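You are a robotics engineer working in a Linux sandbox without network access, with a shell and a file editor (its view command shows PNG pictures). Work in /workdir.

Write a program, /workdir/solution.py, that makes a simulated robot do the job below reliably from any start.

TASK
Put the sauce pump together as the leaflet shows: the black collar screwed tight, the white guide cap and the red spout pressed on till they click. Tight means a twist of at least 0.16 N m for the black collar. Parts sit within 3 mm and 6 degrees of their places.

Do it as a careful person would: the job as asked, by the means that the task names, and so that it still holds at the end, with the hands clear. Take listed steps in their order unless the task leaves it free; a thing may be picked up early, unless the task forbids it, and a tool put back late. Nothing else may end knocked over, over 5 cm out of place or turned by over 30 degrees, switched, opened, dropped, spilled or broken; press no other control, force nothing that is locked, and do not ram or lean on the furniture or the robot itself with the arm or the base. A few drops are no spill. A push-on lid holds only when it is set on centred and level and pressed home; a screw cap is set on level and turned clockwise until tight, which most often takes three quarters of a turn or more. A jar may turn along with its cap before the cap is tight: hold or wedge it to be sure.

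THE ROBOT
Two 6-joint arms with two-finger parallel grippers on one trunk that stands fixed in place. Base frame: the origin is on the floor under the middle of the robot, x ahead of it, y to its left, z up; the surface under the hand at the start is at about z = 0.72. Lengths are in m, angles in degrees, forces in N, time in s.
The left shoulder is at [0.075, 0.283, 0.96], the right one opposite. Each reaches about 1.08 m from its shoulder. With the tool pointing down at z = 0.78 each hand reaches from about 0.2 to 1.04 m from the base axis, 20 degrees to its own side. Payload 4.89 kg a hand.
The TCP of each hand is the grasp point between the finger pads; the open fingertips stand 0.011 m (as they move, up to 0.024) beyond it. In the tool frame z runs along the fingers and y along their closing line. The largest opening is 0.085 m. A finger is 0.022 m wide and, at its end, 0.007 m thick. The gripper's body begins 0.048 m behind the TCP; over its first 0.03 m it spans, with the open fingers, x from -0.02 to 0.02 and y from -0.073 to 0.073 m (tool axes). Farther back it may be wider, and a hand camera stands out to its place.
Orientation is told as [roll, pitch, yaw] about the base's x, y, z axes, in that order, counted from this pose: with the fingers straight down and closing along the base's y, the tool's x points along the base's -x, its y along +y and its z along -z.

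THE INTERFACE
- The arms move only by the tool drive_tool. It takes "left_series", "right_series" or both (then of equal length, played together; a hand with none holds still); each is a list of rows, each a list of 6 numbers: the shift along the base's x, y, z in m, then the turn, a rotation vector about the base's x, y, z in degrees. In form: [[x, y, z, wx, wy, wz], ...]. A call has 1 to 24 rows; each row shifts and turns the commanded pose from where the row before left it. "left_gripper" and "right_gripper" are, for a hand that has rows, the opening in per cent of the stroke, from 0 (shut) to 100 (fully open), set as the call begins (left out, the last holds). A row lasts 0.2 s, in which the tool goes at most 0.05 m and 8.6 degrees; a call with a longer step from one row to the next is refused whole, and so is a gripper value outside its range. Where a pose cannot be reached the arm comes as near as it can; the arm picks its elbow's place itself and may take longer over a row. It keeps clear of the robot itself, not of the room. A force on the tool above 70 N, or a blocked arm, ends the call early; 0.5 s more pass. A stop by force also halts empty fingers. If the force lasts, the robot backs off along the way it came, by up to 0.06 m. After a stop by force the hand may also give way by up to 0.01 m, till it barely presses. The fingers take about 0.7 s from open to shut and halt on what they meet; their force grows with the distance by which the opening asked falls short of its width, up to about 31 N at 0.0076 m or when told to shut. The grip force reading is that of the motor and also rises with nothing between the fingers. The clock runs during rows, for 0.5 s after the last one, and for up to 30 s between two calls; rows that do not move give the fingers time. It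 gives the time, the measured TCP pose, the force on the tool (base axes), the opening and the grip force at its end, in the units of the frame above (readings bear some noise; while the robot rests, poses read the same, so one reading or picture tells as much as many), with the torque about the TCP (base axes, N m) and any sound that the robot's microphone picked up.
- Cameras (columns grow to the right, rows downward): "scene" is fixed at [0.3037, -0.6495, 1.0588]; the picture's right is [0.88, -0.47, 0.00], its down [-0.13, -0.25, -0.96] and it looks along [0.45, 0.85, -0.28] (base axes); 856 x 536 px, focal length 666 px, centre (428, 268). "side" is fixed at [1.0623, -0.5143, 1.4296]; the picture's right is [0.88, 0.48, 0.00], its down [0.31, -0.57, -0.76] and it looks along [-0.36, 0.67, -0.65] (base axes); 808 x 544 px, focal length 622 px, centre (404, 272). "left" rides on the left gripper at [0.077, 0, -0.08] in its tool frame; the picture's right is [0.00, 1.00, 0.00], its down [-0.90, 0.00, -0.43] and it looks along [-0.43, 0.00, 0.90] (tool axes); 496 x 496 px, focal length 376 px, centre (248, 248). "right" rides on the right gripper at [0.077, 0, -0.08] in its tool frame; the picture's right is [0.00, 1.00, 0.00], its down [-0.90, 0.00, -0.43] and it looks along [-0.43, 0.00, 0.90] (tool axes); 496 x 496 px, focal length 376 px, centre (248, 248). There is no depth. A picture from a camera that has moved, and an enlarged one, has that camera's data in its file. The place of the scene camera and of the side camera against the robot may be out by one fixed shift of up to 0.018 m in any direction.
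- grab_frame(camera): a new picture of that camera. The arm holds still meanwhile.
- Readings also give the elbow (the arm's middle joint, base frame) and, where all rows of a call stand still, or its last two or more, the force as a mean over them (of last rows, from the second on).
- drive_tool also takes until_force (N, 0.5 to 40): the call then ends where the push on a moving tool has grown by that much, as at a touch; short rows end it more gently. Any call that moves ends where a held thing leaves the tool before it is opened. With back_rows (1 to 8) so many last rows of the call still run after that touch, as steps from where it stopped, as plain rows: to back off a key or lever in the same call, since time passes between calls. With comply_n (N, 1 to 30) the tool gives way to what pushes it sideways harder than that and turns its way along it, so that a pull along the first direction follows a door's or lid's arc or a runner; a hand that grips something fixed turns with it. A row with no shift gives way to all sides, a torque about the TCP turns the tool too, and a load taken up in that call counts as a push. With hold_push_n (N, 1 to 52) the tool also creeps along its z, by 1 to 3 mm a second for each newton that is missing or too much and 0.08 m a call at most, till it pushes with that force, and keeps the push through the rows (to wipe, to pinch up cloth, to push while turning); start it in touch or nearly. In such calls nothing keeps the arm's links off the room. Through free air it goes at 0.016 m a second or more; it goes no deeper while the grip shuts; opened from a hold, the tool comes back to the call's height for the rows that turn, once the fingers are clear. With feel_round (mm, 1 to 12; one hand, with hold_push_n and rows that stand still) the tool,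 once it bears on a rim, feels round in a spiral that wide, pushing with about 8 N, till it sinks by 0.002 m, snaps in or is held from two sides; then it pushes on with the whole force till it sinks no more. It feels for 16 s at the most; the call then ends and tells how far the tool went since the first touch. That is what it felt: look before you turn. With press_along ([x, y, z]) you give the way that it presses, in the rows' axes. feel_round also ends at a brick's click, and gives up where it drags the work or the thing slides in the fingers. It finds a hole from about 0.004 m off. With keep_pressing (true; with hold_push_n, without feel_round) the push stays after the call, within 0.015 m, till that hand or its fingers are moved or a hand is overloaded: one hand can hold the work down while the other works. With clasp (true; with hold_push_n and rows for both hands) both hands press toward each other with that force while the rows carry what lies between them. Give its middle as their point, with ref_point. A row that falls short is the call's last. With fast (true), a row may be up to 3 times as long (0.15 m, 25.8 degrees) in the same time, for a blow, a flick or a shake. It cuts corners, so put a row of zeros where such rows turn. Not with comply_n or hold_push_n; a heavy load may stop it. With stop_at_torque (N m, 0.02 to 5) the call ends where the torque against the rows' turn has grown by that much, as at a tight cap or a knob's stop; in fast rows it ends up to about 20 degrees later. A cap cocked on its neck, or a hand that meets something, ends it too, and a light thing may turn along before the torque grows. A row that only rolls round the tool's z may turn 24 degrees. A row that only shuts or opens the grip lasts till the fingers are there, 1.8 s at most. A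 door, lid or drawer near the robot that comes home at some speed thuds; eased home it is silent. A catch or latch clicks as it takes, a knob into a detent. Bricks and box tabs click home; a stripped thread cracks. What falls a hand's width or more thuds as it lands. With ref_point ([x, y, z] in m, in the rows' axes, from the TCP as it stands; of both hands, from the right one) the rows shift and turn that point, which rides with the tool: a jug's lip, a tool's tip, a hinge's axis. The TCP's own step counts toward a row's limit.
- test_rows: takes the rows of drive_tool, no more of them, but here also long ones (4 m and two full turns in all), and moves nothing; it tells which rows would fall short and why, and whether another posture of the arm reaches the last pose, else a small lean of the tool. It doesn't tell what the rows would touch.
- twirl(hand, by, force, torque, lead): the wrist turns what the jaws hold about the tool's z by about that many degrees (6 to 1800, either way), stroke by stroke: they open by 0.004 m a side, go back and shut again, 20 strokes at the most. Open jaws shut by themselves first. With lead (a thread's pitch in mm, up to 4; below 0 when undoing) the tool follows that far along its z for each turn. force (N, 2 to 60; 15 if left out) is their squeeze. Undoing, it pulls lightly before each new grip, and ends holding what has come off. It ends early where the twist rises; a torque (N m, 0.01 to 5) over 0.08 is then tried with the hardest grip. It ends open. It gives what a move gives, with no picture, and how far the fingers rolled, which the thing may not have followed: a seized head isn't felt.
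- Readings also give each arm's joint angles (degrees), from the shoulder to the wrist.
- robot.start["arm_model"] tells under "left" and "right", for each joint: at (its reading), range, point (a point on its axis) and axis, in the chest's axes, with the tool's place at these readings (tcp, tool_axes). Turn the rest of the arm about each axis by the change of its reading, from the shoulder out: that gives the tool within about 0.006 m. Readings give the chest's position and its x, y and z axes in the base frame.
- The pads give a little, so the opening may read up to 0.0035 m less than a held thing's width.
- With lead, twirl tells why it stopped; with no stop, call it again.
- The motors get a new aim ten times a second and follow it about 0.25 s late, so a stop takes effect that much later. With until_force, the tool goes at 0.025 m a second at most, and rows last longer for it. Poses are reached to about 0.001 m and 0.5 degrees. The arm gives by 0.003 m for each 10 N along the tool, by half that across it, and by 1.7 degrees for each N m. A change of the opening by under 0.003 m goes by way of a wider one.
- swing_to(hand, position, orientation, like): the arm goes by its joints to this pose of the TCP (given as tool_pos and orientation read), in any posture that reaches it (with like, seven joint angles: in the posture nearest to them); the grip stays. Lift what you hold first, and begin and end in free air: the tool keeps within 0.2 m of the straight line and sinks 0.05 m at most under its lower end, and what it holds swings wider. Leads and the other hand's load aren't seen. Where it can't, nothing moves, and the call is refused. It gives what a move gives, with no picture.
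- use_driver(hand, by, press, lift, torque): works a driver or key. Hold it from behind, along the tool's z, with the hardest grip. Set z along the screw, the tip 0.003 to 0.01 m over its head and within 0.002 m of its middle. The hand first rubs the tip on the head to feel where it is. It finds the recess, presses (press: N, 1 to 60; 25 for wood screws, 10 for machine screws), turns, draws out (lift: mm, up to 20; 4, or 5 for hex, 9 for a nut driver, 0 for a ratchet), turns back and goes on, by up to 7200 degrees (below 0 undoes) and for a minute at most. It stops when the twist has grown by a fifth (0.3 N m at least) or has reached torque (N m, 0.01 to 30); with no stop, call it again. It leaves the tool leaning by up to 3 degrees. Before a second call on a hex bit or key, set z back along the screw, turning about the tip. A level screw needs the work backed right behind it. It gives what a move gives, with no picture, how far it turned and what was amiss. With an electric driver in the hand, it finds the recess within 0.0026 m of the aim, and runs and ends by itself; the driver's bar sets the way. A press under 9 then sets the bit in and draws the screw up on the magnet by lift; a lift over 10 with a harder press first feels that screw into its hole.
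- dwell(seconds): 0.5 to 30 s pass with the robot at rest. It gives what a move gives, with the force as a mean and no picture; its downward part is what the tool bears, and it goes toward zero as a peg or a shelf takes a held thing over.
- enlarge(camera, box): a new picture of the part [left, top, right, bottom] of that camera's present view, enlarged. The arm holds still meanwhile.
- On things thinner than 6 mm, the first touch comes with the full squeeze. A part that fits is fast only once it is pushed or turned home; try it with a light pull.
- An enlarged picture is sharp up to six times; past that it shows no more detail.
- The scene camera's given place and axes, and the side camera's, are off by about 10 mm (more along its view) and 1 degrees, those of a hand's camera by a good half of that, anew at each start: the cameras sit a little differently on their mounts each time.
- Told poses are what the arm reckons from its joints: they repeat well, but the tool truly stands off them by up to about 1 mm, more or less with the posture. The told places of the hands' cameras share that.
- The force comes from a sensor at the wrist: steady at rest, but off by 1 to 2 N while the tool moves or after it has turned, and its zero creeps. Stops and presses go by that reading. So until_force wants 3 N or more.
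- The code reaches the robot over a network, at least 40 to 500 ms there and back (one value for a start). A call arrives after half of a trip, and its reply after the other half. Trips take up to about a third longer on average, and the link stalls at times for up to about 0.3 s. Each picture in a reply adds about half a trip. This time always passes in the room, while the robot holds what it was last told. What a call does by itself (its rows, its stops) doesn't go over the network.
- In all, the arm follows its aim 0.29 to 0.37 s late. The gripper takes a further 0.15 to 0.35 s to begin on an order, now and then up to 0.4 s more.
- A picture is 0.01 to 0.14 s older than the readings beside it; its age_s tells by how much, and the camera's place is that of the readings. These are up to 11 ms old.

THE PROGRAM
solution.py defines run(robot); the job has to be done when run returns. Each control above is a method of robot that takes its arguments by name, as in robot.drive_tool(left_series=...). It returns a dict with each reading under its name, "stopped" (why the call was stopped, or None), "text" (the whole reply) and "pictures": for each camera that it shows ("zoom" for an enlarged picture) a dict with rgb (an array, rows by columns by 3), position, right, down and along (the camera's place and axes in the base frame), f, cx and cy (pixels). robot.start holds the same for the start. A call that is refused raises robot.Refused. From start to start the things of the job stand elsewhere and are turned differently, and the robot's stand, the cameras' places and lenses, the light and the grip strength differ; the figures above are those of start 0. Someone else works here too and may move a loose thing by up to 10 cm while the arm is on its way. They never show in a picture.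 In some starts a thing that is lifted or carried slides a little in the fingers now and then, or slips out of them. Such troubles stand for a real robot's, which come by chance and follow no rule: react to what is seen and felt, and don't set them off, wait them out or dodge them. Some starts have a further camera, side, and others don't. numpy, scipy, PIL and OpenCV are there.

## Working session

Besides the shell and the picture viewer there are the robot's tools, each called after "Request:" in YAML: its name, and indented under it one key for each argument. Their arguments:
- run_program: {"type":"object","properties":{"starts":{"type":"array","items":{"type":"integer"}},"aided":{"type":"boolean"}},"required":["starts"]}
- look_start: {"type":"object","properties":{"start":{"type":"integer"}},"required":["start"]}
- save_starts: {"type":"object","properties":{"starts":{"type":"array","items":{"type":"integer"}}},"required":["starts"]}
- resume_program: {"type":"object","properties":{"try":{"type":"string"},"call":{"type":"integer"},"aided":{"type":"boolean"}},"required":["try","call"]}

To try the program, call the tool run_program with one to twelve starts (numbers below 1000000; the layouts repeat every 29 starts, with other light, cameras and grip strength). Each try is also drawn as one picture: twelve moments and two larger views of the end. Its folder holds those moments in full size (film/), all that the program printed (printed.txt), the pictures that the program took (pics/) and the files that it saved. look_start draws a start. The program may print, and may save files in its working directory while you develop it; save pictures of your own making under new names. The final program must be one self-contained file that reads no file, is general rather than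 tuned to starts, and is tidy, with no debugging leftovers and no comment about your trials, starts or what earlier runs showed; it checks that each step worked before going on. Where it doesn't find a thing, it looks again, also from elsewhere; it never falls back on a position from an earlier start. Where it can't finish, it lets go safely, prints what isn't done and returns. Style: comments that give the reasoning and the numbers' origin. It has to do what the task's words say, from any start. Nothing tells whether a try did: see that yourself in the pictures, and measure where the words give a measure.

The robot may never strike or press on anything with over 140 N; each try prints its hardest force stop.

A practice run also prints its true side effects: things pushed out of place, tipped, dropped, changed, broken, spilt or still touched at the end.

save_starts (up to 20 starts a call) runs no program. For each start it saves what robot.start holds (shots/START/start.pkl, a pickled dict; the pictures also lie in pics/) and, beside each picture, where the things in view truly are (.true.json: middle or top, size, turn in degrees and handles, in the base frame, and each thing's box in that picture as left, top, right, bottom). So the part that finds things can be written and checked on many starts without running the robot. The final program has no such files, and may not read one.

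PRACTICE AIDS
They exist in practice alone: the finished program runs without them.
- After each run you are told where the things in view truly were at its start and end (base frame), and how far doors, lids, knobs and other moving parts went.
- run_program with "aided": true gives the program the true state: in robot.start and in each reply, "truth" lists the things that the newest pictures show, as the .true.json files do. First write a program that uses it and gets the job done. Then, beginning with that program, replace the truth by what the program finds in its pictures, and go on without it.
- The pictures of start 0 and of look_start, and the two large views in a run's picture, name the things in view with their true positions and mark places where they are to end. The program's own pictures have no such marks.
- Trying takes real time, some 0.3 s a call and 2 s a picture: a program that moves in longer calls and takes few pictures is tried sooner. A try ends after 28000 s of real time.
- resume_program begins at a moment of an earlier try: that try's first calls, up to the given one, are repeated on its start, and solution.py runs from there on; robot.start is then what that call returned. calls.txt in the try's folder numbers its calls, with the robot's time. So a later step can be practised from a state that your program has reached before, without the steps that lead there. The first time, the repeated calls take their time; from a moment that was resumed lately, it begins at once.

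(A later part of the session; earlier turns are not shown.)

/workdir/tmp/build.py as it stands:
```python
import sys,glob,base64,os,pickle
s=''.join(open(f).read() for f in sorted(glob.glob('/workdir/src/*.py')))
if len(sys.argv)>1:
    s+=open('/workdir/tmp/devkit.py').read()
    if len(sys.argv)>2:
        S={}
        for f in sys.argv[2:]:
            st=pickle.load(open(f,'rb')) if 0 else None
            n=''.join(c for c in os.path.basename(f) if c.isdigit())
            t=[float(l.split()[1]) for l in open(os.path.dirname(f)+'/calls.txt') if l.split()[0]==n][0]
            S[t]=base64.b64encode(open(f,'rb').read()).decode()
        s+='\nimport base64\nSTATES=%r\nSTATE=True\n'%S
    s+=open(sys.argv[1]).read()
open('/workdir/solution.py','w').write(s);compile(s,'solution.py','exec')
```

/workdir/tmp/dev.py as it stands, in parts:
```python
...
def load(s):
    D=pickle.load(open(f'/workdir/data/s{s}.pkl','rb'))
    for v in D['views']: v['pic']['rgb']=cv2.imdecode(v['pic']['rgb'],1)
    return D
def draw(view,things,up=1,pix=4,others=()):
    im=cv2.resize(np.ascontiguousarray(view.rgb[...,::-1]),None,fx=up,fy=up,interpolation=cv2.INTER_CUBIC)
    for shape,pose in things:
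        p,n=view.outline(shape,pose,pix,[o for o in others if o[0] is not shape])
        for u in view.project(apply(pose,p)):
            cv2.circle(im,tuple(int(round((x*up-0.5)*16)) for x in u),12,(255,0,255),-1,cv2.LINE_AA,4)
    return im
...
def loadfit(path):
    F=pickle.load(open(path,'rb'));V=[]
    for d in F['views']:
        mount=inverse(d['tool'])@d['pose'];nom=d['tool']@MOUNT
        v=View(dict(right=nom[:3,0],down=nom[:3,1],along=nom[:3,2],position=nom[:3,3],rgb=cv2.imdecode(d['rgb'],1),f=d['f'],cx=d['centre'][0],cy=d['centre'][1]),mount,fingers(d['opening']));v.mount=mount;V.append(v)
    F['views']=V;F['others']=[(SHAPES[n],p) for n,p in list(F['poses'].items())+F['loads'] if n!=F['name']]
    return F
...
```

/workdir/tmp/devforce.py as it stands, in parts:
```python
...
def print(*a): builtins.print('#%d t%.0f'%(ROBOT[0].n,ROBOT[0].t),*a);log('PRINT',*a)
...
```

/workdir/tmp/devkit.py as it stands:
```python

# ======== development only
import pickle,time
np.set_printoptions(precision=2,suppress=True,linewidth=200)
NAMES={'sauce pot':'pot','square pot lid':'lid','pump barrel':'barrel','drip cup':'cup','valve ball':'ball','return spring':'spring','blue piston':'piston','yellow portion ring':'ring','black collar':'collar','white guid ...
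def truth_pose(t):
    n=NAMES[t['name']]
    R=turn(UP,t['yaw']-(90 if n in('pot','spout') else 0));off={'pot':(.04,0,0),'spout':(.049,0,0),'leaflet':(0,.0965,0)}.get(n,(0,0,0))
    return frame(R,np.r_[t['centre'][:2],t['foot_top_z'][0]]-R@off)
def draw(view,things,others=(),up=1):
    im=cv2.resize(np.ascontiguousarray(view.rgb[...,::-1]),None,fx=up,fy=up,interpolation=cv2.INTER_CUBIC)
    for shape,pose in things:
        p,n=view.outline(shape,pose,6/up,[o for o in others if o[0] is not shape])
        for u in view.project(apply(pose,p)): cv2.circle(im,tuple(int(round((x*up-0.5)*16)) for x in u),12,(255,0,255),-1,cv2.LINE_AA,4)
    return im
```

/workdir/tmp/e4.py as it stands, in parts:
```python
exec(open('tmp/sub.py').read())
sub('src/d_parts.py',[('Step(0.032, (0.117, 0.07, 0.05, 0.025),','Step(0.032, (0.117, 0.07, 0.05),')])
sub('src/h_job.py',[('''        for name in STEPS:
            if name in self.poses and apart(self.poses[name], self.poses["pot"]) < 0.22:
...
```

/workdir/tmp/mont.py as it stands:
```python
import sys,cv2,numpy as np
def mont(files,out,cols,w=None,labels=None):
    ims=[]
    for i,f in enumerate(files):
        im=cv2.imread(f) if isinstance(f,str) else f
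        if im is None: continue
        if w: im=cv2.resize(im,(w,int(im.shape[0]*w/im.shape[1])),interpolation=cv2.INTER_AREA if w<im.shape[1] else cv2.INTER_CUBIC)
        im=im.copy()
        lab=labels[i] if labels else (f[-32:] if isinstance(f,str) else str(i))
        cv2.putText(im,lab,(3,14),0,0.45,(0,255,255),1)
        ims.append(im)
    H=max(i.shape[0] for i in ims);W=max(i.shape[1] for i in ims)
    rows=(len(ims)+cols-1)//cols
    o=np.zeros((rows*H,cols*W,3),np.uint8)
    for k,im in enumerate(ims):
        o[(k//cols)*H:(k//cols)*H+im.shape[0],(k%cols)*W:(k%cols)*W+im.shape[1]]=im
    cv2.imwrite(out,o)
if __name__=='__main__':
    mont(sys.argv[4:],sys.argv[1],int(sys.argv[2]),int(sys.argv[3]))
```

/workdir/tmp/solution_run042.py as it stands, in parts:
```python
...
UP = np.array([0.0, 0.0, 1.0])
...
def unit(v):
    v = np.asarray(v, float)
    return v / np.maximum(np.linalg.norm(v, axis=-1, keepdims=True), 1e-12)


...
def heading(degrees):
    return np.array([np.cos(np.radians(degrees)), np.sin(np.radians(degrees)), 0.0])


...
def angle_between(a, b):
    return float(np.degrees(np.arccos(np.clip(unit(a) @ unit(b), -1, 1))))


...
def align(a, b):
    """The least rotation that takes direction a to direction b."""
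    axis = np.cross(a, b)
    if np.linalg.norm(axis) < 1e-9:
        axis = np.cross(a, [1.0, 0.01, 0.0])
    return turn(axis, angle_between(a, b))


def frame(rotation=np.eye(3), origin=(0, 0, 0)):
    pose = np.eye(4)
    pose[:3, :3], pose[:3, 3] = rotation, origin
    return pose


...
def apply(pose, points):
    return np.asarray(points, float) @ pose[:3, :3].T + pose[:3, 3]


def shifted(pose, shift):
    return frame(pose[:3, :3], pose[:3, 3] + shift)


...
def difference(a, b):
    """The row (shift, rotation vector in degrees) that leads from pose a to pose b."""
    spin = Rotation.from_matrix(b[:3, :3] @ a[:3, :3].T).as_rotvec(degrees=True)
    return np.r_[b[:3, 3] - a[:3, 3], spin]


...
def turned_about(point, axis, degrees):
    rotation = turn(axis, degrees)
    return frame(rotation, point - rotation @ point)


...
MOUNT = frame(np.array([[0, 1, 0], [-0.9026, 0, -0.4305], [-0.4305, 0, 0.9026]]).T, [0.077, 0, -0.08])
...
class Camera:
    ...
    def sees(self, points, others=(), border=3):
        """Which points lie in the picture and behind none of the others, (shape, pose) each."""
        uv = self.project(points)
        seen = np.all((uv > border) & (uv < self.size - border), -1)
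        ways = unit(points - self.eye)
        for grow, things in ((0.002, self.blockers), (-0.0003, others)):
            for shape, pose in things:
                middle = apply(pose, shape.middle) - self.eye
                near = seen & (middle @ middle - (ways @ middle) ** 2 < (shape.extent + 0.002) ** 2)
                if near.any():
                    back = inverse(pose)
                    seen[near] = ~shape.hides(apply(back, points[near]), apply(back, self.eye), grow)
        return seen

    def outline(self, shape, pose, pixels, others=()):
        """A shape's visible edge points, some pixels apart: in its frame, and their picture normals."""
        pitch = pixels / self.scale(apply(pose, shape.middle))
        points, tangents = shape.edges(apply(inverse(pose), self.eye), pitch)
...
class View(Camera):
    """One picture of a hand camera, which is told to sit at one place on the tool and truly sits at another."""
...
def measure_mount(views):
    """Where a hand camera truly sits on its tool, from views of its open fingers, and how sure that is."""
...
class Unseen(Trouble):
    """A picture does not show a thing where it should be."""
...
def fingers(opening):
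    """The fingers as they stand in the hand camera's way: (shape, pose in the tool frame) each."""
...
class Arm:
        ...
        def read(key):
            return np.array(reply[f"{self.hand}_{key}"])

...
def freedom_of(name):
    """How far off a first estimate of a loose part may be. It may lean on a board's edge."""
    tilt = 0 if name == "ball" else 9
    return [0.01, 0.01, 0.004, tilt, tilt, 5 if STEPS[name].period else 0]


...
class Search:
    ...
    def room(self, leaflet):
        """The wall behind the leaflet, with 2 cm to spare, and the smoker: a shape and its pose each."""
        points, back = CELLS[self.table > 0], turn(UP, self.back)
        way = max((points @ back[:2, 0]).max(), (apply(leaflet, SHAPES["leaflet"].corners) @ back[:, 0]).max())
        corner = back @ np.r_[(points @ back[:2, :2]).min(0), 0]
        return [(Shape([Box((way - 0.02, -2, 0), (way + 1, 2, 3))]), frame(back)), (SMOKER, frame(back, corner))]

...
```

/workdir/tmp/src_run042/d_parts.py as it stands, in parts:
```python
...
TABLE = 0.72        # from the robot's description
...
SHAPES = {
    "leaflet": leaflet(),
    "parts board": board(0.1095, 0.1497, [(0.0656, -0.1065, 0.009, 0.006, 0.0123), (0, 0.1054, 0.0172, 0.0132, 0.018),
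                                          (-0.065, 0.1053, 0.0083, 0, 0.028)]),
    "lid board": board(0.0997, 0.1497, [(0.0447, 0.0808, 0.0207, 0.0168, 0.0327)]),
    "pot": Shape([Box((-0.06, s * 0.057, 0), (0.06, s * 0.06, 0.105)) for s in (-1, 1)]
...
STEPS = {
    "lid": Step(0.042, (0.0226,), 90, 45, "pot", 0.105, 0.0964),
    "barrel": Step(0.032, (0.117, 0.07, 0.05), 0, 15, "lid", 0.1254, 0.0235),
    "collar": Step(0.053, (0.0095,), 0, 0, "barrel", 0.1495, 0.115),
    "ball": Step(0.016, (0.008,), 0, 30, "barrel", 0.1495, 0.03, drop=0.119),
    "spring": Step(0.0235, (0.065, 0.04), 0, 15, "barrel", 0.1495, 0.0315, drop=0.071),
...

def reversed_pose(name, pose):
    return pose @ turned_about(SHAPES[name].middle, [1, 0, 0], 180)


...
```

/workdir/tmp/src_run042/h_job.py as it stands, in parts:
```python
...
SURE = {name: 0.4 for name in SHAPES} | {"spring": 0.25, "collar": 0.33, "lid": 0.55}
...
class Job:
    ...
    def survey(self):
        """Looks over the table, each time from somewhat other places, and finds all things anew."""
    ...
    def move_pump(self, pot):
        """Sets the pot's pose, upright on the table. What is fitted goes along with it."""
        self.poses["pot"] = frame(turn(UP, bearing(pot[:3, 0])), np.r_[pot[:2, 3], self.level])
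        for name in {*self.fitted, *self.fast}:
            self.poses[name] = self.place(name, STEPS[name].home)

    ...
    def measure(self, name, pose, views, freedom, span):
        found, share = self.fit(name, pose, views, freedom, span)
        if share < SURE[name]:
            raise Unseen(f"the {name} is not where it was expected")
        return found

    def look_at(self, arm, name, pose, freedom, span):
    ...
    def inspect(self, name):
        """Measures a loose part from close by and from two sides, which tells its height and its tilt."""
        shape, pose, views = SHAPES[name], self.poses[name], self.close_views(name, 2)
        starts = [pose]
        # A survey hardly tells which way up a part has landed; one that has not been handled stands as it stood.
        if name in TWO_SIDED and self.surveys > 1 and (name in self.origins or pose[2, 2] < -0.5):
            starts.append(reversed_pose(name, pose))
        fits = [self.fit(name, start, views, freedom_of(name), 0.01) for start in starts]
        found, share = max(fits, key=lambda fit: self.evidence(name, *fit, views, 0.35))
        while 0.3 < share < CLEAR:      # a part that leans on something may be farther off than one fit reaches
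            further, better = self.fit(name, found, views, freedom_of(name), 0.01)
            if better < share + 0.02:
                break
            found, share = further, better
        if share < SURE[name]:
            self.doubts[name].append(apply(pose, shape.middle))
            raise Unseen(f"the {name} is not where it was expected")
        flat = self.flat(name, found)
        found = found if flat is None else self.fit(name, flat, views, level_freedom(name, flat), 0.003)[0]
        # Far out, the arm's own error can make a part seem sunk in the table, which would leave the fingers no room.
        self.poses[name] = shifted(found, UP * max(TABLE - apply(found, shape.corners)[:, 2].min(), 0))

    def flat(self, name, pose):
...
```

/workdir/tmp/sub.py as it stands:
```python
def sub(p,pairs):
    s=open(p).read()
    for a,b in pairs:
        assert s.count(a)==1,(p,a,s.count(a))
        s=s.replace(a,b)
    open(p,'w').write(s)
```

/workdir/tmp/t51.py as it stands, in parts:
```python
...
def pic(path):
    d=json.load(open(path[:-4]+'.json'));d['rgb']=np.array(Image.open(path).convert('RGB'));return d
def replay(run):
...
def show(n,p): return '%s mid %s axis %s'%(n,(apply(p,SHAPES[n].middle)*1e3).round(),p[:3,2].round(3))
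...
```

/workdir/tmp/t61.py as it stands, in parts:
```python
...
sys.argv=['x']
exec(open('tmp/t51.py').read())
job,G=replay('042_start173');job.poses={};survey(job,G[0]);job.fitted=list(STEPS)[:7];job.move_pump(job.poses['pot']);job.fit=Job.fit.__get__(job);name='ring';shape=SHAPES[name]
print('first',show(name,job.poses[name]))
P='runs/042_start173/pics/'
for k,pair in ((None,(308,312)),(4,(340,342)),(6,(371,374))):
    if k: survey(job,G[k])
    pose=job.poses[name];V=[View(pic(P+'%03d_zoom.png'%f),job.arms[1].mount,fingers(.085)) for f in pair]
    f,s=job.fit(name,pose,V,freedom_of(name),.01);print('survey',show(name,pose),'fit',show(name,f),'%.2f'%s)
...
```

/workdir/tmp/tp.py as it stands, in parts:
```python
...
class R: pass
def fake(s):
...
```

```bash
cd /workdir; export OMP_NUM_THREADS=1 OPENBLAS_NUM_THREADS=1; cat > tmp/e5.py <<'EOF'
exec(open('tmp/sub.py').read())
sub('src/d_parts.py',[('''def reversed_pose(name, pose):''','''def unsunk(name, pose):
    """The pose raised as far as the part seems to be sunk in the table."""
    return shifted(pose, UP * max(TABLE - apply(pose, SHAPES[name].corners)[:, 2].min(), 0))


def reversed_pose(name, pose):''')])
sub('src/h_job.py',[('''            further, better = self.fit(name, found, views, freedom_of(name), 0.01)
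''','''            further, better = self.fit(name, unsunk(name, found), views, freedom_of(name), 0.01)
'''),('''        # Far out, the arm's own error can make a part seem sunk in the table, which would leave the fingers no room.
        self.poses[name] = shifted(found, UP * max(TABLE - apply(found, shape.corners)[:, 2].min(), 0))
''','''        self.poses[name] = unsunk(name, found)      # far out the arm errs, which could leave the fingers no room
''')])
EOF
python3 tmp/e5.py; cat > tmp/t63.py <<'EOF'
import sys,os
sys.argv=['x']
exec(open('tmp/t51.py').read())
job,G=replay('042_start173');job.poses={};survey(job,G[0]);job.fitted=list(STEPS)[:7];job.move_pump(job.poses['pot']);name='ring';shape=SHAPES[name];p0=job.poses[name]
F=Job.fit.__get__(job);S=[]
def fit(*a): r=F(*a);S.append(round(r[1],2));return r
job.fit=fit
P='runs/042_start173/pics/'
for pair in ((308,312),(340,342),(371,374),(402,405),(434,437)):
    job.poses[name]=p0;S.clear();V=[View(pic(P+'%03d_zoom.png'%f),job.arms[1].mount,fingers(.085)) for f in pair];job.close_views=lambda n,c:V
    try: job.inspect(name);print(show(name,job.poses[name]),S,flush=True)
    except Trouble as e: print(e,S)
EOF
cat > tmp/t64.py <<'EOF'
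# old and new refinement on the logged inspect fits with truth
import sys
sys.argv=['x']
exec(open('tmp/tp.py').read().split("if __name__=='__main__':")[0])
import re
job=fake(0);t0=time.time();n=0
for run in sorted(glob.glob('runs/03[2-6]_*'),reverse=True):
    prev=None
    for l in open(run+'/log.txt') if os.path.exists(run+'/log.txt') else ():
        m=re.search(r'FIT (f\d+) (\w+) (\w+) share ([\d.]+)',l)
        if not m: continue
        first=prev!=(m[2],m[3]);prev=(m[2],m[3])
        if m[2] in('inspect','<listcomp>') and first and .3<float(m[4])<.6 and time.time()-t0<110:
            F=loadfit(f'{run}/{m[1]}.pkl');name=F['name'];found=F['found'];up=unsunk(name,found)[2,3]-found[2,3];n+=1
            if up<.0015: continue
            job.poses=F['poses'];r=[Job.fit(job,name,s,F['views'],freedom_of(name),.01) for s in(found,unsunk(name,found))]
            tr=F['truth'];off={'spout':(.049,0,.0135)}.get(name,SHAPES[name].middle)
            print(run[5:],name,m[4],'sunk %.1f'%(up*1e3),[(round(s,2),round(1e3*np.linalg.norm(apply(p,off)-tr['centre']),1)) for p,s in r],flush=True)
print(n)
EOF
sed -i '1a import os' tmp/t64.py; (timeout 150 python3 tmp/t63.py > tmp/o1.txt 2>&1 & timeout 150 python3 tmp/t64.py > tmp/o2.txt 2>&1; wait); cat tmp/o1.txt tmp/o2.txt | sed 's/np.float64//g'
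```

```text
ring mid [ 701. -230.  733.] axis [ 0.41 -0.41  0.82] [0.41, 0.44, 0.44]
ring mid [ 701. -230.  733.] axis [ 0.41 -0.41  0.81] [0.38, 0.43, 0.43]
ring mid [ 701. -230.  733.] axis [ 0.41 -0.41  0.81] [0.4, 0.45, 0.45]
the ring is not where it was expected [0.25]
ring mid [ 700. -230.  733.] axis [ 0.41 -0.41  0.81] [0.41, 0.44, 0.45]
036_start97 spout 0.48 sunk 5.4 [(0.47, (3.1)), (0.48, (3.0))]
036_start95 piston 0.39 sunk 2.7 [(0.4, (2.7)), (0.4, (2.8))]
036_start95 piston 0.59 sunk 1.7 [(0.58, (1.6)), (0.58, (1.6))]
036_start95 piston 0.55 sunk 2.2 [(0.55, (2.9)), (0.55, (2.9))]
035_start89 spring 0.36 sunk 3.6 [(0.36, (1.9)), (0.39, (1.7))]
86
```

```bash
cd /workdir; export OMP_NUM_THREADS=1 OPENBLAS_NUM_THREADS=1; cat > tmp/t65.py <<'EOF'
import sys,os
sys.argv=['x']
exec(open('tmp/t51.py').read())
job,G=replay('042_start173');name='ring';shape=SHAPES[name];P='runs/042_start173/pics/'
for k,fs in enumerate((('001','002'),('003','004'))):
    m,s=measure_mount([View(pic(P+f+'_zoom.png'),MOUNT,()) for f in fs]);print('mount',k,(difference(MOUNT,m)*[1e3,1e3,1e3,1,1,1]).round(1),round(s,2))
job.poses={};ax=unit(np.array([.41,-.41,.82]));R=align(UP,ax);p0=frame(R,np.array([.698,-.230,.732])-R@shape.middle);ims=[]
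for f in (308,312,462,464,466):
    v=View(pic(P+'%03d_zoom.png'%f),job.arms[1].mount,fingers(.085));p,s=Job.fit(job,name,p0,[v],freedom_of(name),.01)
    print(f,v.eye.round(3),show(name,p),round(s,2));ims.append(cv2.resize(draw(v,[(shape,p0)]),(300,300)))
for pair in ((308,312),(462,464)):
    V=[View(pic(P+'%03d_zoom.png'%f),job.arms[1].mount,fingers(.085)) for f in pair];p,s=Job.fit(job,name,p0,V,freedom_of(name),.01);print(pair,show(name,p),round(s,2))
cv2.imwrite('tmp/m173b.png',np.hstack(ims))
EOF
timeout 100 python3 tmp/t65.py
```

```text
mount 0 [ 0.8 -3.3  1.  -0.3 -0.3  0.6] 0.98
mount 1 [ 0.7 -1.2  4.4  0.2  0.1  0.1] 0.96
308 [ 0.71 -0.15  0.89] ring mid [ 701. -230.  729.] axis [ 0.41 -0.41  0.82] 0.84
312 [ 0.62 -0.24  0.89] ring mid [ 698. -231.  728.] axis [ 0.41 -0.39  0.83] 0.88
462 [ 0.79 -0.26  0.89] ring mid [ 699. -229.  732.] axis [ 0.4  -0.4   0.82] 0.92
464 [ 0.65 -0.3   0.89] ring mid [ 699. -229.  733.] axis [ 0.4  -0.4   0.82] 0.89
466 [ 0.69 -0.22  0.91] ring mid [ 699. -229.  733.] axis [ 0.4  -0.4   0.82] 0.87
(308, 312) ring mid [ 701. -230.  730.] axis [ 0.41 -0.41  0.82] 0.44
(462, 464) ring mid [ 699. -229.  733.] axis [ 0.4  -0.4   0.82] 0.9
```

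View /workdir/tmp/m173b.png

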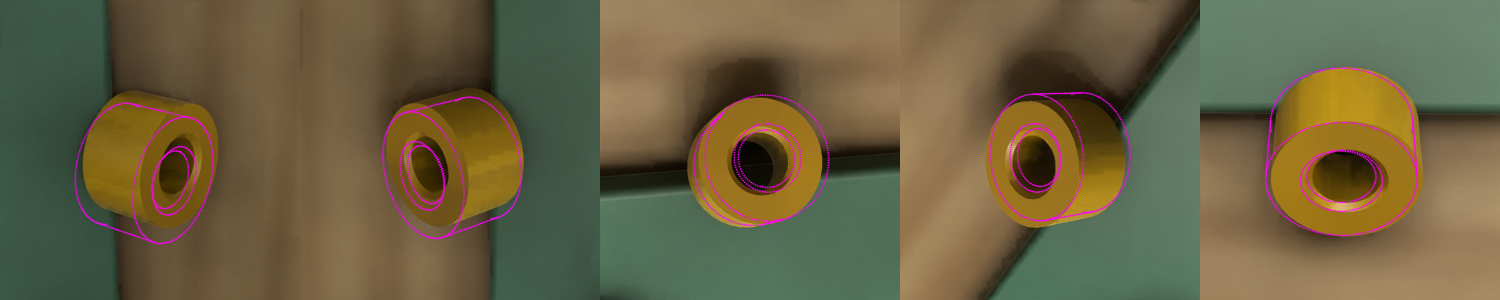

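```bash
cd /workdir; export OMP_NUM_THREADS=1 OPENBLAS_NUM_THREADS=1; sed -i 's/job.arms\[1\].mount/job.arms[0].mount/' tmp/t63.py; cat >> tmp/t63.py <<'EOF'
unsunk=lambda n,p:p;print('without the lift')
for pair in ((308,312),(340,342),(371,374),(402,405),(434,437)):
    job.poses[name]=p0;S.clear();V=[View(pic(P+'%03d_zoom.png'%f),job.arms[0].mount,fingers(.085)) for f in pair];job.close_views=lambda n,c:V
    try: job.inspect(name);print(show(name,job.poses[name]),S,flush=True)
    except Trouble as e: print(e,S)
    m=apply(p0,shape.middle);T=[F(name,unsunk(name,turned_about(m,heading(a),30)@p0),V,freedom_of(name),.01) for a in range(0,360,60)]
    print('    tipped',[round(s,2) for _,s in T],show(name,max(T,key=lambda x:x[1])[0]),flush=True)
EOF
timeout 150 python3 tmp/t63.py | sed 's/np.float64//g'
```

```text
the ring is not where it was expected [0.22]
ring mid [ 699. -230.  733.] axis [ 0.4  -0.4   0.82] [0.85]
ring mid [ 699. -230.  732.] axis [ 0.39 -0.4   0.83] [0.77]
the ring is not where it was expected [0.2]
the ring is not where it was expected [0.25]
without the lift
the ring is not where it was expected [0.22]
    tipped [0.87, 0.86, 0.25, 0.19, 0.17, 0.21] ring mid [ 698. -230.  732.] axis [ 0.4  -0.4   0.82]
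ring mid [ 699. -230.  732.] axis [ 0.4  -0.4   0.82] [0.85]
    tipped [0.86, 0.86, 0.21, 0.17, 0.19, 0.24] ring mid [ 699. -230.  732.] axis [ 0.4  -0.4   0.82]
ring mid [ 699. -230.  732.] axis [ 0.39 -0.4   0.83] [0.77]
    tipped [0.78, 0.78, 0.33, 0.19, 0.18, 0.22] ring mid [ 699. -230.  732.] axis [ 0.4  -0.4   0.82]
the ring is not where it was expected [0.2]
    tipped [0.56, 0.56, 0.21, 0.16, 0.15, 0.24] ring mid [ 699. -230.  732.] axis [ 0.4  -0.4   0.82]
the ring is not where it was expected [0.25]
    tipped [0.86, 0.86, 0.22, 0.16, 0.18, 0.26] ring mid [ 698. -230.  733.] axis [ 0.4  -0.4   0.82]
```

```bash
cd /workdir; export OMP_NUM_THREADS=1 OPENBLAS_NUM_THREADS=1; cp tmp/src_run042/*.py src/; cat > tmp/e6.py <<'EOF'
exec(open('tmp/sub.py').read())
sub('src/h_job.py',[('''        if share < SURE[name]:
            self.doubts[name].append(apply(pose, shape.middle))
            raise Unseen(f"the {name} is not where it was expected")
        flat =''','''        middle = apply(pose, shape.middle)
        if share < SURE[name] and name != "ball":       # a board's edge can tip the ring by 35 degrees
            fits = [self.fit(name, turned_about(middle, heading(angle), 30) @ pose, views, freedom_of(name), 0.01)
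                    for angle in range(0, 360, 60)]
            # So many tries give chance more room, so only a fit with half of its edges borne out counts.
            found, share = max([fit for fit in fits if fit[1] > 0.5], key=lambda fit: fit[1], default=(found, share))
        if share < SURE[name]:
            self.doubts[name].append(middle)
            raise Unseen(f"the {name} is not where it was expected")
        flat =''')])
EOF
python3 tmp/e6.py; python3 - <<'EOF'
s=open('tmp/t63.py').read();open('tmp/t63.py','w').write(s[:s.index("unsunk=lambda")])
s=open('tmp/t64.py').read()
s=s[:s.index("        if m[2] in(")]+'''        if m[2] in('inspect','<listcomp>') and first and m[3]!='ball' and float(m[4])<SURE.get(m[3],0) and time.time()-t0<110:
            F=loadfit(f'{run}/{m[1]}.pkl');name=F['name'];pose=F['pose'];n+=1;job.poses=F['poses'];mid=apply(pose,SHAPES[name].middle)
            p,s=max([Job.fit(job,name,turned_about(mid,heading(a),30)@pose,F['views'],freedom_of(name),.01) for a in range(0,360,60)],key=lambda x:x[1])
            tr=F['truth'];off={'spout':(.049,0,.0135)}.get(name,SHAPES[name].middle)
            print(run[5:],name,m[4],'-> %.2f'%s,'err %.1f tilt %.0f true %s'%(1e3*np.linalg.norm(apply(p,off)-tr['centre']),angle_between(p[:3,2],UP),tr['tilt']),flush=True)
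print(n)
'''
open('tmp/t64.py','w').write(s)
EOF
(timeout 150 python3 tmp/t63.py > tmp/o1.txt 2>&1 & timeout 150 python3 tmp/t64.py > tmp/o2.txt 2>&1; wait); cat tmp/o1.txt tmp/o2.txt | sed 's/np.float64//g'
```

```text
ring mid [ 698. -230.  733.] axis [ 0.4  -0.4   0.82] [0.22, 0.87, 0.86, 0.25, 0.19, 0.17, 0.21]
ring mid [ 699. -230.  733.] axis [ 0.4  -0.4   0.82] [0.85]
ring mid [ 699. -230.  732.] axis [ 0.39 -0.4   0.83] [0.77]
ring mid [ 699. -230.  733.] axis [ 0.4  -0.4   0.82] [0.2, 0.56, 0.56, 0.21, 0.16, 0.15, 0.24]
ring mid [ 698. -230.  733.] axis [ 0.4  -0.4   0.82] [0.25, 0.86, 0.86, 0.22, 0.16, 0.18, 0.26]
Traceback (most recent call last):
  File "/workdir/tmp/t64.py", line 15, in <module>
    F=loadfit(f'{run}/{m[1]}.pkl');name=F['name'];pose=F['pose'];n+=1;job.poses=F['poses'];mid=apply(pose,SHAPES[name].middle)
  File "<string>", line 55, in loadfit
FileNotFoundError: [Errno 2] No such file or directory: 'runs/036_start96/f042.pkl'
```

```bash
cd /workdir; export OMP_NUM_THREADS=1 OPENBLAS_NUM_THREADS=1; sed -i "s/and time.time()-t0<110:/and time.time()-t0<80 and os.path.exists(f'{run}\/{m[1]}.pkl'):/" tmp/t64.py; sed "s/03\[2-6\]_/02[0-4]_/" tmp/t64.py > tmp/t66.py; (timeout 120 python3 tmp/t64.py > tmp/o1.txt 2>&1 & timeout 120 python3 tmp/t66.py > tmp/o2.txt 2>&1; wait); cat tmp/o1.txt tmp/o2.txt
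```

```text
036_start95 piston 0.27 -> 0.31 err 9.5 tilt 98 true 98
036_start95 piston 0.39 -> 0.44 err 4.2 tilt 97 true 98
035_start101 spring 0.12 -> 0.31 err 34.0 tilt 27 true 90
034_start71 barrel 0.20 -> 0.18 err 553.4 tilt 30 true 87
032_start77 cup 0.11 -> 0.20 err 3.6 tilt 62 true 0
032_start74 cup 0.30 -> 0.23 err 2.4 tilt 38 true 180
032_start67 spout 0.10 -> 0.18 err 181.1 tilt 119 true 25
032_start58 lid 0.46 -> 0.32 err 11.6 tilt 30 true 13
8
024_start32 lid 0.51 -> 0.31 err 9.6 tilt 29 true 6
024_start32 lid 0.50 -> 0.29 err 10.5 tilt 31 true 6
020_start43 piston 0.29 -> 0.32 err 6.9 tilt 100 true 97
020_start43 piston 0.24 -> 0.25 err 9.5 tilt 103 true 98
020_start43 piston 0.37 -> 0.35 err 3.3 tilt 92 true 98
020_start43 piston 0.37 -> 0.42 err 1.8 tilt 95 true 98
020_start33 spring 0.10 -> 0.28 err 701.1 tilt 64 true 0
020_start33 spring 0.20 -> 0.25 err 697.9 tilt 25 true 0
020_start16 lid 0.32 -> 0.24 err 312.4 tilt 25 true 0
020_start16 lid 0.36 -> 0.23 err 314.7 tilt 29 true 0
020_start16 lid 0.32 -> 0.24 err 312.6 tilt 26 true 0
020_start16 lid 0.29 -> 0.23 err 312.3 tilt 27 true 0
020_start16 lid 0.29 -> 0.24 err 312.7 tilt 27 true 0
13
```

```bash
cd /workdir; python3 tmp/build.py; cp solution.py tmp/solution_run043.py; awk 'length>120' solution.py | wc -l; python3 -c "import solution; print('ok')"; diff solution.py tmp/solution_run042.py
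```

```text
0
ok
1570,1575d1569
<         middle = apply(pose, shape.middle)
<         if share < SURE[name] and name != "ball":       # a board's edge can tip the ring by 35 degrees
<             fits = [self.fit(name, turned_about(middle, heading(angle), 30) @ pose, views, freedom_of(name), 0.01)
<                     for angle in range(0, 360, 60)]
<             # So many tries give chance more room, so only a fit with half of its edges borne out counts.
<             found, share = max([fit for fit in fits if fit[1] > 0.5], key=lambda fit: fit[1], default=(found, share))
1577c1571
<             self.doubts[name].append(middle)
---
>             self.doubts[name].append(apply(pose, shape.middle))
```

Request:
run_program:
  starts: [202,195,188,176,177,185,194,196,198,199]
  aided: false

```text
start 202: the program ran to its end; ended at 1021 s after 327 calls; force stops 0; side effects: none; picture: runs/043_start202/film.png
truly, at the start (base frame, m): sauce pot middle [0.82, 0.076, 0.772], turned -141.0 degrees; square pot lid middle [0.907, 0.347, 0.742], turned -94.0 degrees; pump barrel middle [0.965, -0.009, 0.783], turned -73.0 degrees; drip cup middle [0.733, 0.254, 0.735], turned 10.0 degrees; valve ball middle [0.612, 0.012, 0.736], turned 69.0 degrees; return spring middle [0.738, 0.006, 0.737], turned -43.0 degrees; blue piston middle [0.517, 0.067, 0.761], turned -9.0 degrees; yellow portion ring middle [0.698, -0.23, 0.732], turned 79.0 degrees; black collar middle [0.829, -0.156, 0.729], turned 160.0 degrees; white guide cap middle [0.674, 0.181, 0.726], turned 61.0 degrees; red spout middle [0.52, -0.085, 0.741], turned -89.0 degrees; pump parts board middle [0.612, -0.095, 0.734], turned -135.0 degrees
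truly, at the end (base frame, m): sauce pot middle [0.82, 0.076, 0.772], turned -141.0 degrees; square pot lid middle [0.845, 0.045, 0.831], turned -140.0 degrees; pump barrel middle [0.845, 0.045, 0.807], turned -7.0 degrees; drip cup middle [0.776, 0.13, 0.745], turned 24.0 degrees; valve ball middle [0.845, 0.045, 0.758], turned 98.0 degrees; return spring middle [0.846, 0.046, 0.794], turned -55.0 degrees; blue piston middle [0.846, 0.045, 0.878], turned 47.0 degrees; yellow portion ring middle [0.846, 0.046, 0.882], turned 130.0 degrees; black collar middle [0.845, 0.045, 0.844], turned 131.0 degrees; white guide cap middle [0.845, 0.045, 0.869], turned 17.0 degrees; red spout middle [0.815, 0.084, 0.921], turned -141.0 degrees
spring: the spring is not where it was expected
The pump is put together.

start 195: the program ran to its end; ended at 960 s after 328 calls; force stops 0; side effects: none; picture: runs/043_start195/film.png
truly, at the start (base frame, m): sauce pot middle [0.818, 0.155, 0.772], turned -92.0 degrees; square pot lid middle [0.635, 0.444, 0.742], turned -5.0 degrees; pump barrel middle [0.792, 0.307, 0.791], turned 65.0 degrees; drip cup middle [0.777, 0.564, 0.735], turned -101.0 degrees; valve ball middle [0.911, 0.048, 0.728], turned 90.0 degrees; return spring middle [0.672, -0.25, 0.731], turned 2.0 degrees; blue piston middle [0.599, 0.013, 0.769], turned -32.0 degrees; yellow portion ring middle [0.586, 0.102, 0.727], turned 119.0 degrees; black collar middle [0.9, -0.021, 0.735], turned 87.0 degrees; white guide cap middle [0.644, 0.075, 0.726], turned 61.0 degrees; red spout middle [0.763, -0.249, 0.733], turned 92.0 degrees; pot lid board middle [0.75, 0.395, 0.736], turned -90.0 degrees; pump parts board middle [0.742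, -0.088, 0.734], turned -90.0 degrees
truly, at the end (base frame, m): sauce pot middle [0.818, 0.155, 0.772], turned -93.0 degrees; square pot lid middle [0.858, 0.153, 0.831], turned -2.0 degrees; pump barrel middle [0.858, 0.153, 0.807], turned 28.0 degrees; drip cup middle [0.748, 0.158, 0.745], turned -99.0 degrees; valve ball middle [0.858, 0.153, 0.758], turned 28.0 degrees; return spring middle [0.857, 0.153, 0.794], turned -151.0 degrees; blue piston middle [0.858, 0.154, 0.878], turned 15.0 degrees; yellow portion ring middle [0.858, 0.153, 0.882], turned 83.0 degrees; black collar middle [0.858, 0.153, 0.844], turned 120.0 degrees; white guide cap middle [0.858, 0.153, 0.869], turned 113.0 degrees; red spout middle [0.809, 0.155, 0.921], turned -92.0 degrees
collar: the collar is not where it was expected
The pump is put together.

start 188: the program ran to its end; ended at 1049 s after 353 calls; force stops 0; side effects: none; picture: runs/043_start188/film.png
truly, at the start (base frame, m): sauce pot middle [0.787, 0.083, 0.772], turned 67.0 degrees; square pot lid middle [0.891, 0.446, 0.742], turned -44.0 degrees; pump barrel middle [0.618, 0.155, 0.783], turned 166.0 degrees; drip cup middle [0.968, 0.293, 0.743], turned -134.0 degrees; valve ball middle [0.41, 0.054, 0.736], turned -77.0 degrees; return spring middle [0.439, -0.153, 0.731], turned 137.0 degrees; blue piston middle [0.741, -0.003, 0.733], turned -65.0 degrees; yellow portion ring middle [0.554, -0.189, 0.735], turned -134.0 degrees; black collar middle [0.38, -0.032, 0.735], turned -42.0 degrees; white guide cap middle [0.735, -0.084, 0.726], turned 57.0 degrees; red spout middle [0.529, 0.023, 0.741], turned 95.0 degrees; leaflet middle [0.972, -0.116, 0.853], turned -137.0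 degrees; pump parts board middle [0.541, -0.025, 0.734], turned -135.0 degrees; pot lid board middle [0.925, 0.331, 0.736], turned -129.0 degrees
truly, at the end (base frame, m): sauce pot middle [0.787, 0.083, 0.772], turned 67.0 degrees; square pot lid middle [0.75, 0.099, 0.831], turned -113.0 degrees; pump barrel middle [0.751, 0.099, 0.807], turned 138.0 degrees; drip cup middle [0.851, 0.055, 0.745], turned 97.0 degrees; valve ball middle [0.751, 0.099, 0.758], turned -6.0 degrees; return spring middle [0.751, 0.097, 0.794], turned 144.0 degrees; blue piston middle [0.751, 0.098, 0.878], turned -157.0 degrees; yellow portion ring middle [0.751, 0.099, 0.882], turned -133.0 degrees; black collar middle [0.75, 0.099, 0.844], turned -49.0 degrees; white guide cap middle [0.751, 0.099, 0.869], turned 73.0 degrees; red spout middle [0.796, 0.079, 0.921], turned 67.0 degrees
spring: the spring is not where it was expected
piston: the piston has slid in the fingers
The pump is put together.

start 176: the program ran to its end; ended at 856 s after 306 calls; force stops 0; side effects: none; picture: runs/043_start176/film.png
truly, at the start (base frame, m): sauce pot middle [0.711, 0.135, 0.772], turned -140.0 degrees; square pot lid middle [0.864, 0.45, 0.741], turned -133.0 degrees; pump barrel middle [1.074, 0.36, 0.783], turned 27.0 degrees; drip cup middle [0.863, 0.16, 0.739], turned -137.0 degrees; return spring middle [0.621, -0.218, 0.731], turned 41.0 degrees; blue piston middle [0.506, 0.021, 0.769], turned 168.0 degrees; yellow portion ring middle [0.534, -0.141, 0.735], turned 6.0 degrees; black collar middle [0.369, -0.067, 0.729], turned -65.0 degrees; white guide cap middle [0.619, 0.264, 0.726], turned -112.0 degrees; red spout middle [0.852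, 0.019, 0.733], turned 123.0 degrees; pump parts board middle [0.541, -0.025, 0.734], turned -135.0 degrees; pot lid board middle [0.88, 0.315, 0.736], turned -135.0 degrees
truly, at the end (base frame, m): sauce pot middle [0.711, 0.135, 0.772], turned -141.0 degrees; square pot lid middle [0.737, 0.104, 0.831], turned -140.0 degrees; pump barrel middle [0.736, 0.104, 0.807], turned -5.0 degrees; drip cup middle [0.667, 0.189, 0.745], turned -143.0 degrees; return spring middle [0.736, 0.105, 0.794], turned -109.0 degrees; blue piston middle [0.736, 0.104, 0.878], turned -136.0 degrees; yellow portion ring middle [0.736, 0.104, 0.882], turned 11.0 degrees; black collar middle [0.737, 0.104, 0.844], turned -58.0 degrees; white guide cap middle [0.736, 0.104, 0.869], turned -88.0 degrees; red spout middle [0.705, 0.142, 0.921], turned -141.0 degrees
spring: the spring is not where it was expected
The pump is put together.

start 177: the program ran to its end; ended at 778 s after 280 calls; force stops 0; side effects: none; picture: runs/043_start177/film.png
truly, at the start (base frame, m): sauce pot middle [0.832, 0.231, 0.772], turned -85.0 degrees; square pot lid middle [0.775, 0.406, 0.742], turned -93.0 degrees; pump barrel middle [0.872, 0.58, 0.783], turned 71.0 degrees; drip cup middle [0.927, 0.44, 0.743], turned 76.0 degrees; valve ball middle [0.746, 0.104, 0.728], turned -142.0 degrees; return spring middle [0.868, -0.107, 0.77], turned -75.0 degrees; blue piston middle [0.619, 0.023, 0.761], turned 0.0 degrees; yellow portion ring middle [0.675, 0.231, 0.727], turned 109.0 degrees; black collar middle [0.97, -0.058, 0.734], turned 28.0 degrees; white guide cap middle [0.825, -0.205, 0.726], turned 40.0 degrees; red spout middle [0.712, -0.203, 0.733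], turned 73.0 degrees; pot lid board middle [0.804, 0.437, 0.736], turned -87.0 degrees; pump parts board middle [0.8, -0.035, 0.734], turned -90.0 degrees; leaflet middle [1.086, 0.31, 0.853], turned -87.0 degrees
truly, at the end (base frame, m): sauce pot middle [0.832, 0.231, 0.772], turned -85.0 degrees; square pot lid middle [0.872, 0.235, 0.831], turned -84.0 degrees; pump barrel middle [0.872, 0.234, 0.807], turned 27.0 degrees; drip cup middle [0.763, 0.225, 0.745], turned 46.0 degrees; valve ball middle [0.872, 0.234, 0.758], turned -95.0 degrees; return spring middle [0.872, 0.234, 0.794], turned -10.0 degrees; blue piston middle [0.872, 0.235, 0.878], turned 61.0 degrees; yellow portion ring middle [0.872, 0.234, 0.882], turned 64.0 degrees; black collar middle [0.872, 0.235, 0.844], turned 1.0 degrees; white guide cap middle [0.872, 0.234, 0.869], turned 44.0 degrees; red spout middle [0.824, 0.229, 0.921], turned -83.0 degrees
The pump is put together.

start 185: the program ran to its end; ended at 960 s after 338 calls; force stops 0; side effects: none; picture: runs/043_start185/film.png
truly, at the start (base frame, m): sauce pot middle [0.858, 0.182, 0.772], turned -98.0 degrees; square pot lid middle [0.664, 0.482, 0.742], turned -69.0 degrees; pump barrel middle [0.72, 0.311, 0.791], turned 115.0 degrees; drip cup middle [0.793, 0.454, 0.743], turned -105.0 degrees; valve ball middle [0.664, 0.144, 0.728], turned -114.0 degrees; return spring middle [0.889, -0.186, 0.77], turned -114.0 degrees; blue piston middle [0.794, -0.082, 0.769], turned -138.0 degrees; yellow portion ring middle [0.948, -0.136, 0.727], turned -108.0 degrees; black collar middle [0.726, -0.028, 0.737], turned -96.0 degrees; white guide cap middle [0.797, -0.241, 0.726],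 turned 140.0 degrees; red spout middle [0.659, -0.26, 0.733], turned -94.0 degrees; pot lid board middle [0.75, 0.395, 0.736], turned -90.0 degrees; pump parts board middle [0.75, -0.085, 0.734], turned -90.0 degrees
truly, at the end (base frame, m): sauce pot middle [0.858, 0.182, 0.772], turned -98.0 degrees; square pot lid middle [0.898, 0.176, 0.831], turned -97.0 degrees; pump barrel middle [0.898, 0.176, 0.807], turned 67.0 degrees; drip cup middle [0.79, 0.191, 0.745], turned -97.0 degrees; valve ball middle [0.898, 0.176, 0.758], turned -44.0 degrees; return spring middle [0.898, 0.178, 0.794], turned -47.0 degrees; blue piston middle [0.899, 0.176, 0.878], turned -104.0 degrees; yellow portion ring middle [0.899, 0.177, 0.882], turned -135.0 degrees; black collar middle [0.898, 0.176, 0.844], turned -89.0 degrees; white guide cap middle [0.898, 0.176, 0.869], turned -172.0 degrees; red spout middle [0.85, 0.183, 0.921], turned -98.0 degrees
collar: the fingers missed the collar
The pump is put together.

start 194: the program ran to its end; ended at 786 s after 274 calls; force stops 0; side effects: none; picture: runs/043_start194/film.png
truly, at the start (base frame, m): sauce pot middle [0.772, 0.152, 0.772], turned -45.0 degrees; square pot lid middle [0.97, 0.367, 0.742], turned -163.0 degrees; pump barrel middle [0.745, 0.285, 0.783], turned -56.0 degrees; drip cup middle [0.861, 0.051, 0.735], turned -137.0 degrees; valve ball middle [0.506, -0.006, 0.736], turned 176.0 degrees; return spring middle [0.968, 0.005, 0.762], turned 148.0 degrees; blue piston middle [0.499, -0.116, 0.761], turned -151.0 degrees; yellow portion ring middle [0.84, -0.089, 0.732], turned -28.0 degrees; black collar middle [0.603, -0.24, 0.729], turned -125.0 degrees; white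 guide cap middle [0.694, 0.013, 0.734], turned 104.0 degrees; red spout middle [0.746, -0.146, 0.741], turned 100.0 degrees; pump parts board middle [0.656, -0.066, 0.734], turned -135.0 degrees
truly, at the end (base frame, m): sauce pot middle [0.772, 0.152, 0.772], turned -45.0 degrees; square pot lid middle [0.8, 0.18, 0.831], turned -134.0 degrees; pump barrel middle [0.801, 0.18, 0.807], turned -81.0 degrees; drip cup middle [0.724, 0.102, 0.745], turned -117.0 degrees; valve ball middle [0.801, 0.18, 0.758], turned 164.0 degrees; return spring middle [0.799, 0.18, 0.794], turned 88.0 degrees; blue piston middle [0.801, 0.18, 0.878], turned -96.0 degrees; yellow portion ring middle [0.801, 0.18, 0.882], turned 58.0 degrees; black collar middle [0.8, 0.18, 0.844], turned -54.0 degrees; white guide cap middle [0.801, 0.18, 0.869], turned 128.0 degrees; red spout middle [0.766, 0.145, 0.921], turned -45.0 degrees
The pump is put together.

start 196: the program ran to its end; ended at 793 s after 243 calls; force stops 0; side effects: none; picture: runs/043_start196/film.png
truly, at the start (base frame, m): sauce pot middle [0.711, 0.125, 0.772], turned 43.0 degrees; square pot lid middle [0.931, 0.394, 0.742], turned -28.0 degrees; pump barrel middle [0.985, 0.185, 0.791], turned 146.0 degrees; drip cup middle [0.774, 0.232, 0.735], turned -146.0 degrees; valve ball middle [0.364, -0.021, 0.728], turned 137.0 degrees; return spring middle [0.819, 0.017, 0.762], turned -134.0 degrees; blue piston middle [0.805, -0.117, 0.761], turned -175.0 degrees; yellow portion ring middle [0.641, -0.151, 0.735], turned -37.0 degrees; black collar middle [0.558, 0.095, 0.737], turned 3.0 degrees; white guide cap middle [0.581, -0.175, 0.734], turned 139.0 degrees; red spout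 middle [0.508, -0.11, 0.738], turned 164.0 degrees; pump parts board middle [0.585, -0.061, 0.734], turned -132.0 degrees; leaflet middle [0.963, -0.167, 0.853], turned -139.0 degrees; pot lid board middle [0.916, 0.279, 0.736], turned -135.0 degrees
truly, at the end (base frame, m): sauce pot middle [0.711, 0.125, 0.772], turned 43.0 degrees; square pot lid middle [0.684, 0.155, 0.831], turned -47.0 degrees; pump barrel middle [0.684, 0.154, 0.807], turned 83.0 degrees; drip cup middle [0.759, 0.074, 0.745], turned -179.0 degrees; valve ball middle [0.684, 0.154, 0.758], turned -156.0 degrees; return spring middle [0.684, 0.155, 0.794], turned -141.0 degrees; blue piston middle [0.684, 0.154, 0.878], turned -173.0 degrees; yellow portion ring middle [0.684, 0.154, 0.882], turned -39.0 degrees; black collar middle [0.684, 0.155, 0.844], turned -2.0 degrees; white guide cap middle [0.684, 0.154, 0.869], turned 140.0 degrees; red spout middle [0.717, 0.118, 0.921], turned 43.0 degrees
The pump is put together.

start 198: the program ran to its end; ended at 678 s after 240 calls; force stops 0; side effects: none; picture: runs/043_start198/film.png
truly, at the start (base frame, m): sauce pot middle [0.798, 0.178, 0.772], turned -143.0 degrees; square pot lid middle [0.942, 0.471, 0.742], turned -158.0 degrees; pump barrel middle [0.962, 0.114, 0.783], turned -7.0 degrees; drip cup middle [1.063, 0.353, 0.742], turned -126.0 degrees; valve ball middle [0.431, -0.018, 0.728], turned 131.0 degrees; return spring middle [0.647, 0.247, 0.762], turned 133.0 degrees; blue piston middle [0.658, 0.135, 0.761], turned 175.0 degrees; yellow portion ring middle [0.463, 0.135, 0.727], turned 29.0 degrees; black collar middle [0.731, -0.197, 0.729], turned 101.0 degrees; white guide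 cap middle [0.543, -0.057, 0.734], turned 138.0 degrees; red spout middle [0.575, -0.162, 0.739], turned -22.0 degrees; pump parts board middle [0.576, 0.011, 0.734], turned -135.0 degrees
truly, at the end (base frame, m): sauce pot middle [0.798, 0.178, 0.772], turned -143.0 degrees; square pot lid middle [0.822, 0.146, 0.831], turned -143.0 degrees; pump barrel middle [0.822, 0.146, 0.807], turned -43.0 degrees; drip cup middle [0.756, 0.234, 0.745], turned -179.0 degrees; valve ball middle [0.822, 0.146, 0.758], turned -48.0 degrees; return spring middle [0.823, 0.147, 0.794], turned 123.0 degrees; blue piston middle [0.823, 0.146, 0.878], turned -143.0 degrees; yellow portion ring middle [0.822, 0.146, 0.882], turned -20.0 degrees; black collar middle [0.822, 0.146, 0.844], turned 131.0 degrees; white guide cap middle [0.822, 0.146, 0.869], turned -174.0 degrees; red spout middle [0.793, 0.185, 0.921], turned -143.0 degrees
The pump is put together.

start 199: the program ran to its end; ended at 777 s after 264 calls; force stops 0; side effects: none; picture: runs/043_start199/film.png
truly, at the start (base frame, m): sauce pot middle [0.749, 0.145, 0.772], turned -91.0 degrees; square pot lid middle [0.675, 0.368, 0.742], turned 100.0 degrees; pump barrel middle [0.885, 0.48, 0.791], turned 93.0 degrees; drip cup middle [0.933, 0.135, 0.735], turned 30.0 degrees; valve ball middle [0.903, -0.018, 0.736], turned 64.0 degrees; return spring middle [0.817, -0.07, 0.77], turned 39.0 degrees; blue piston middle [0.809, 0.018, 0.769], turned -20.0 degrees; yellow portion ring middle [0.765, -0.239, 0.727], turned 80.0 degrees; black collar middle [0.881, -0.196, 0.735], turned 2.0 degrees; white guide cap middle [0.592, 0.087, 0.726], turned -19.0 degrees; red spout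 middle [0.66, -0.111, 0.741], turned 6.0 degrees; pot lid board middle [0.75, 0.395, 0.736], turned -90.0 degrees; pump parts board middle [0.753, -0.077, 0.734], turned -93.0 degrees
truly, at the end (base frame, m): sauce pot middle [0.749, 0.145, 0.772], turned -91.0 degrees; square pot lid middle [0.789, 0.145, 0.831], turned 89.0 degrees; pump barrel middle [0.79, 0.145, 0.807], turned 92.0 degrees; drip cup middle [0.68, 0.146, 0.745], turned 84.0 degrees; valve ball middle [0.79, 0.145, 0.758], turned 98.0 degrees; return spring middle [0.789, 0.144, 0.794], turned 47.0 degrees; blue piston middle [0.79, 0.144, 0.878], turned 3.0 degrees; yellow portion ring middle [0.79, 0.144, 0.882], turned 59.0 degrees; black collar middle [0.789, 0.145, 0.844], turned 64.0 degrees; white guide cap middle [0.79, 0.145, 0.869], turned -26.0 degrees; red spout middle [0.741, 0.145, 0.921], turned -91.0 degrees
The pump is put together.
```

```bash
cd /workdir; cmp solution.py runs/043_start176/solution.py && echo same; grep -n -i -E "open\(|pickle|truth|imwrite|np\.load|TODO" solution.py | head; export OMP_NUM_THREADS=1; python3 - <<'EOF'
import json,glob,subprocess,numpy as np
fs=[]
for f in sorted(glob.glob('runs/043_start176/pics/*_zoom.json')):
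    d=json.load(open(f))
    if np.hypot(d['position'][0]-.736,d['position'][1]-.104)<.012 and d['position'][2]>1: fs.append(f[:-5]+'.png')
print(fs)
subprocess.run(['python3','tmp/mont.py','tmp/m176.png','3','420',*fs,'runs/043_start176/'+'film/'+sorted(__import__('os').listdir('runs/043_start176/film'))[-1]])
EOF
```

```text
same
['runs/043_start176/pics/164_zoom.png', 'runs/043_start176/pics/238_zoom.png']
```

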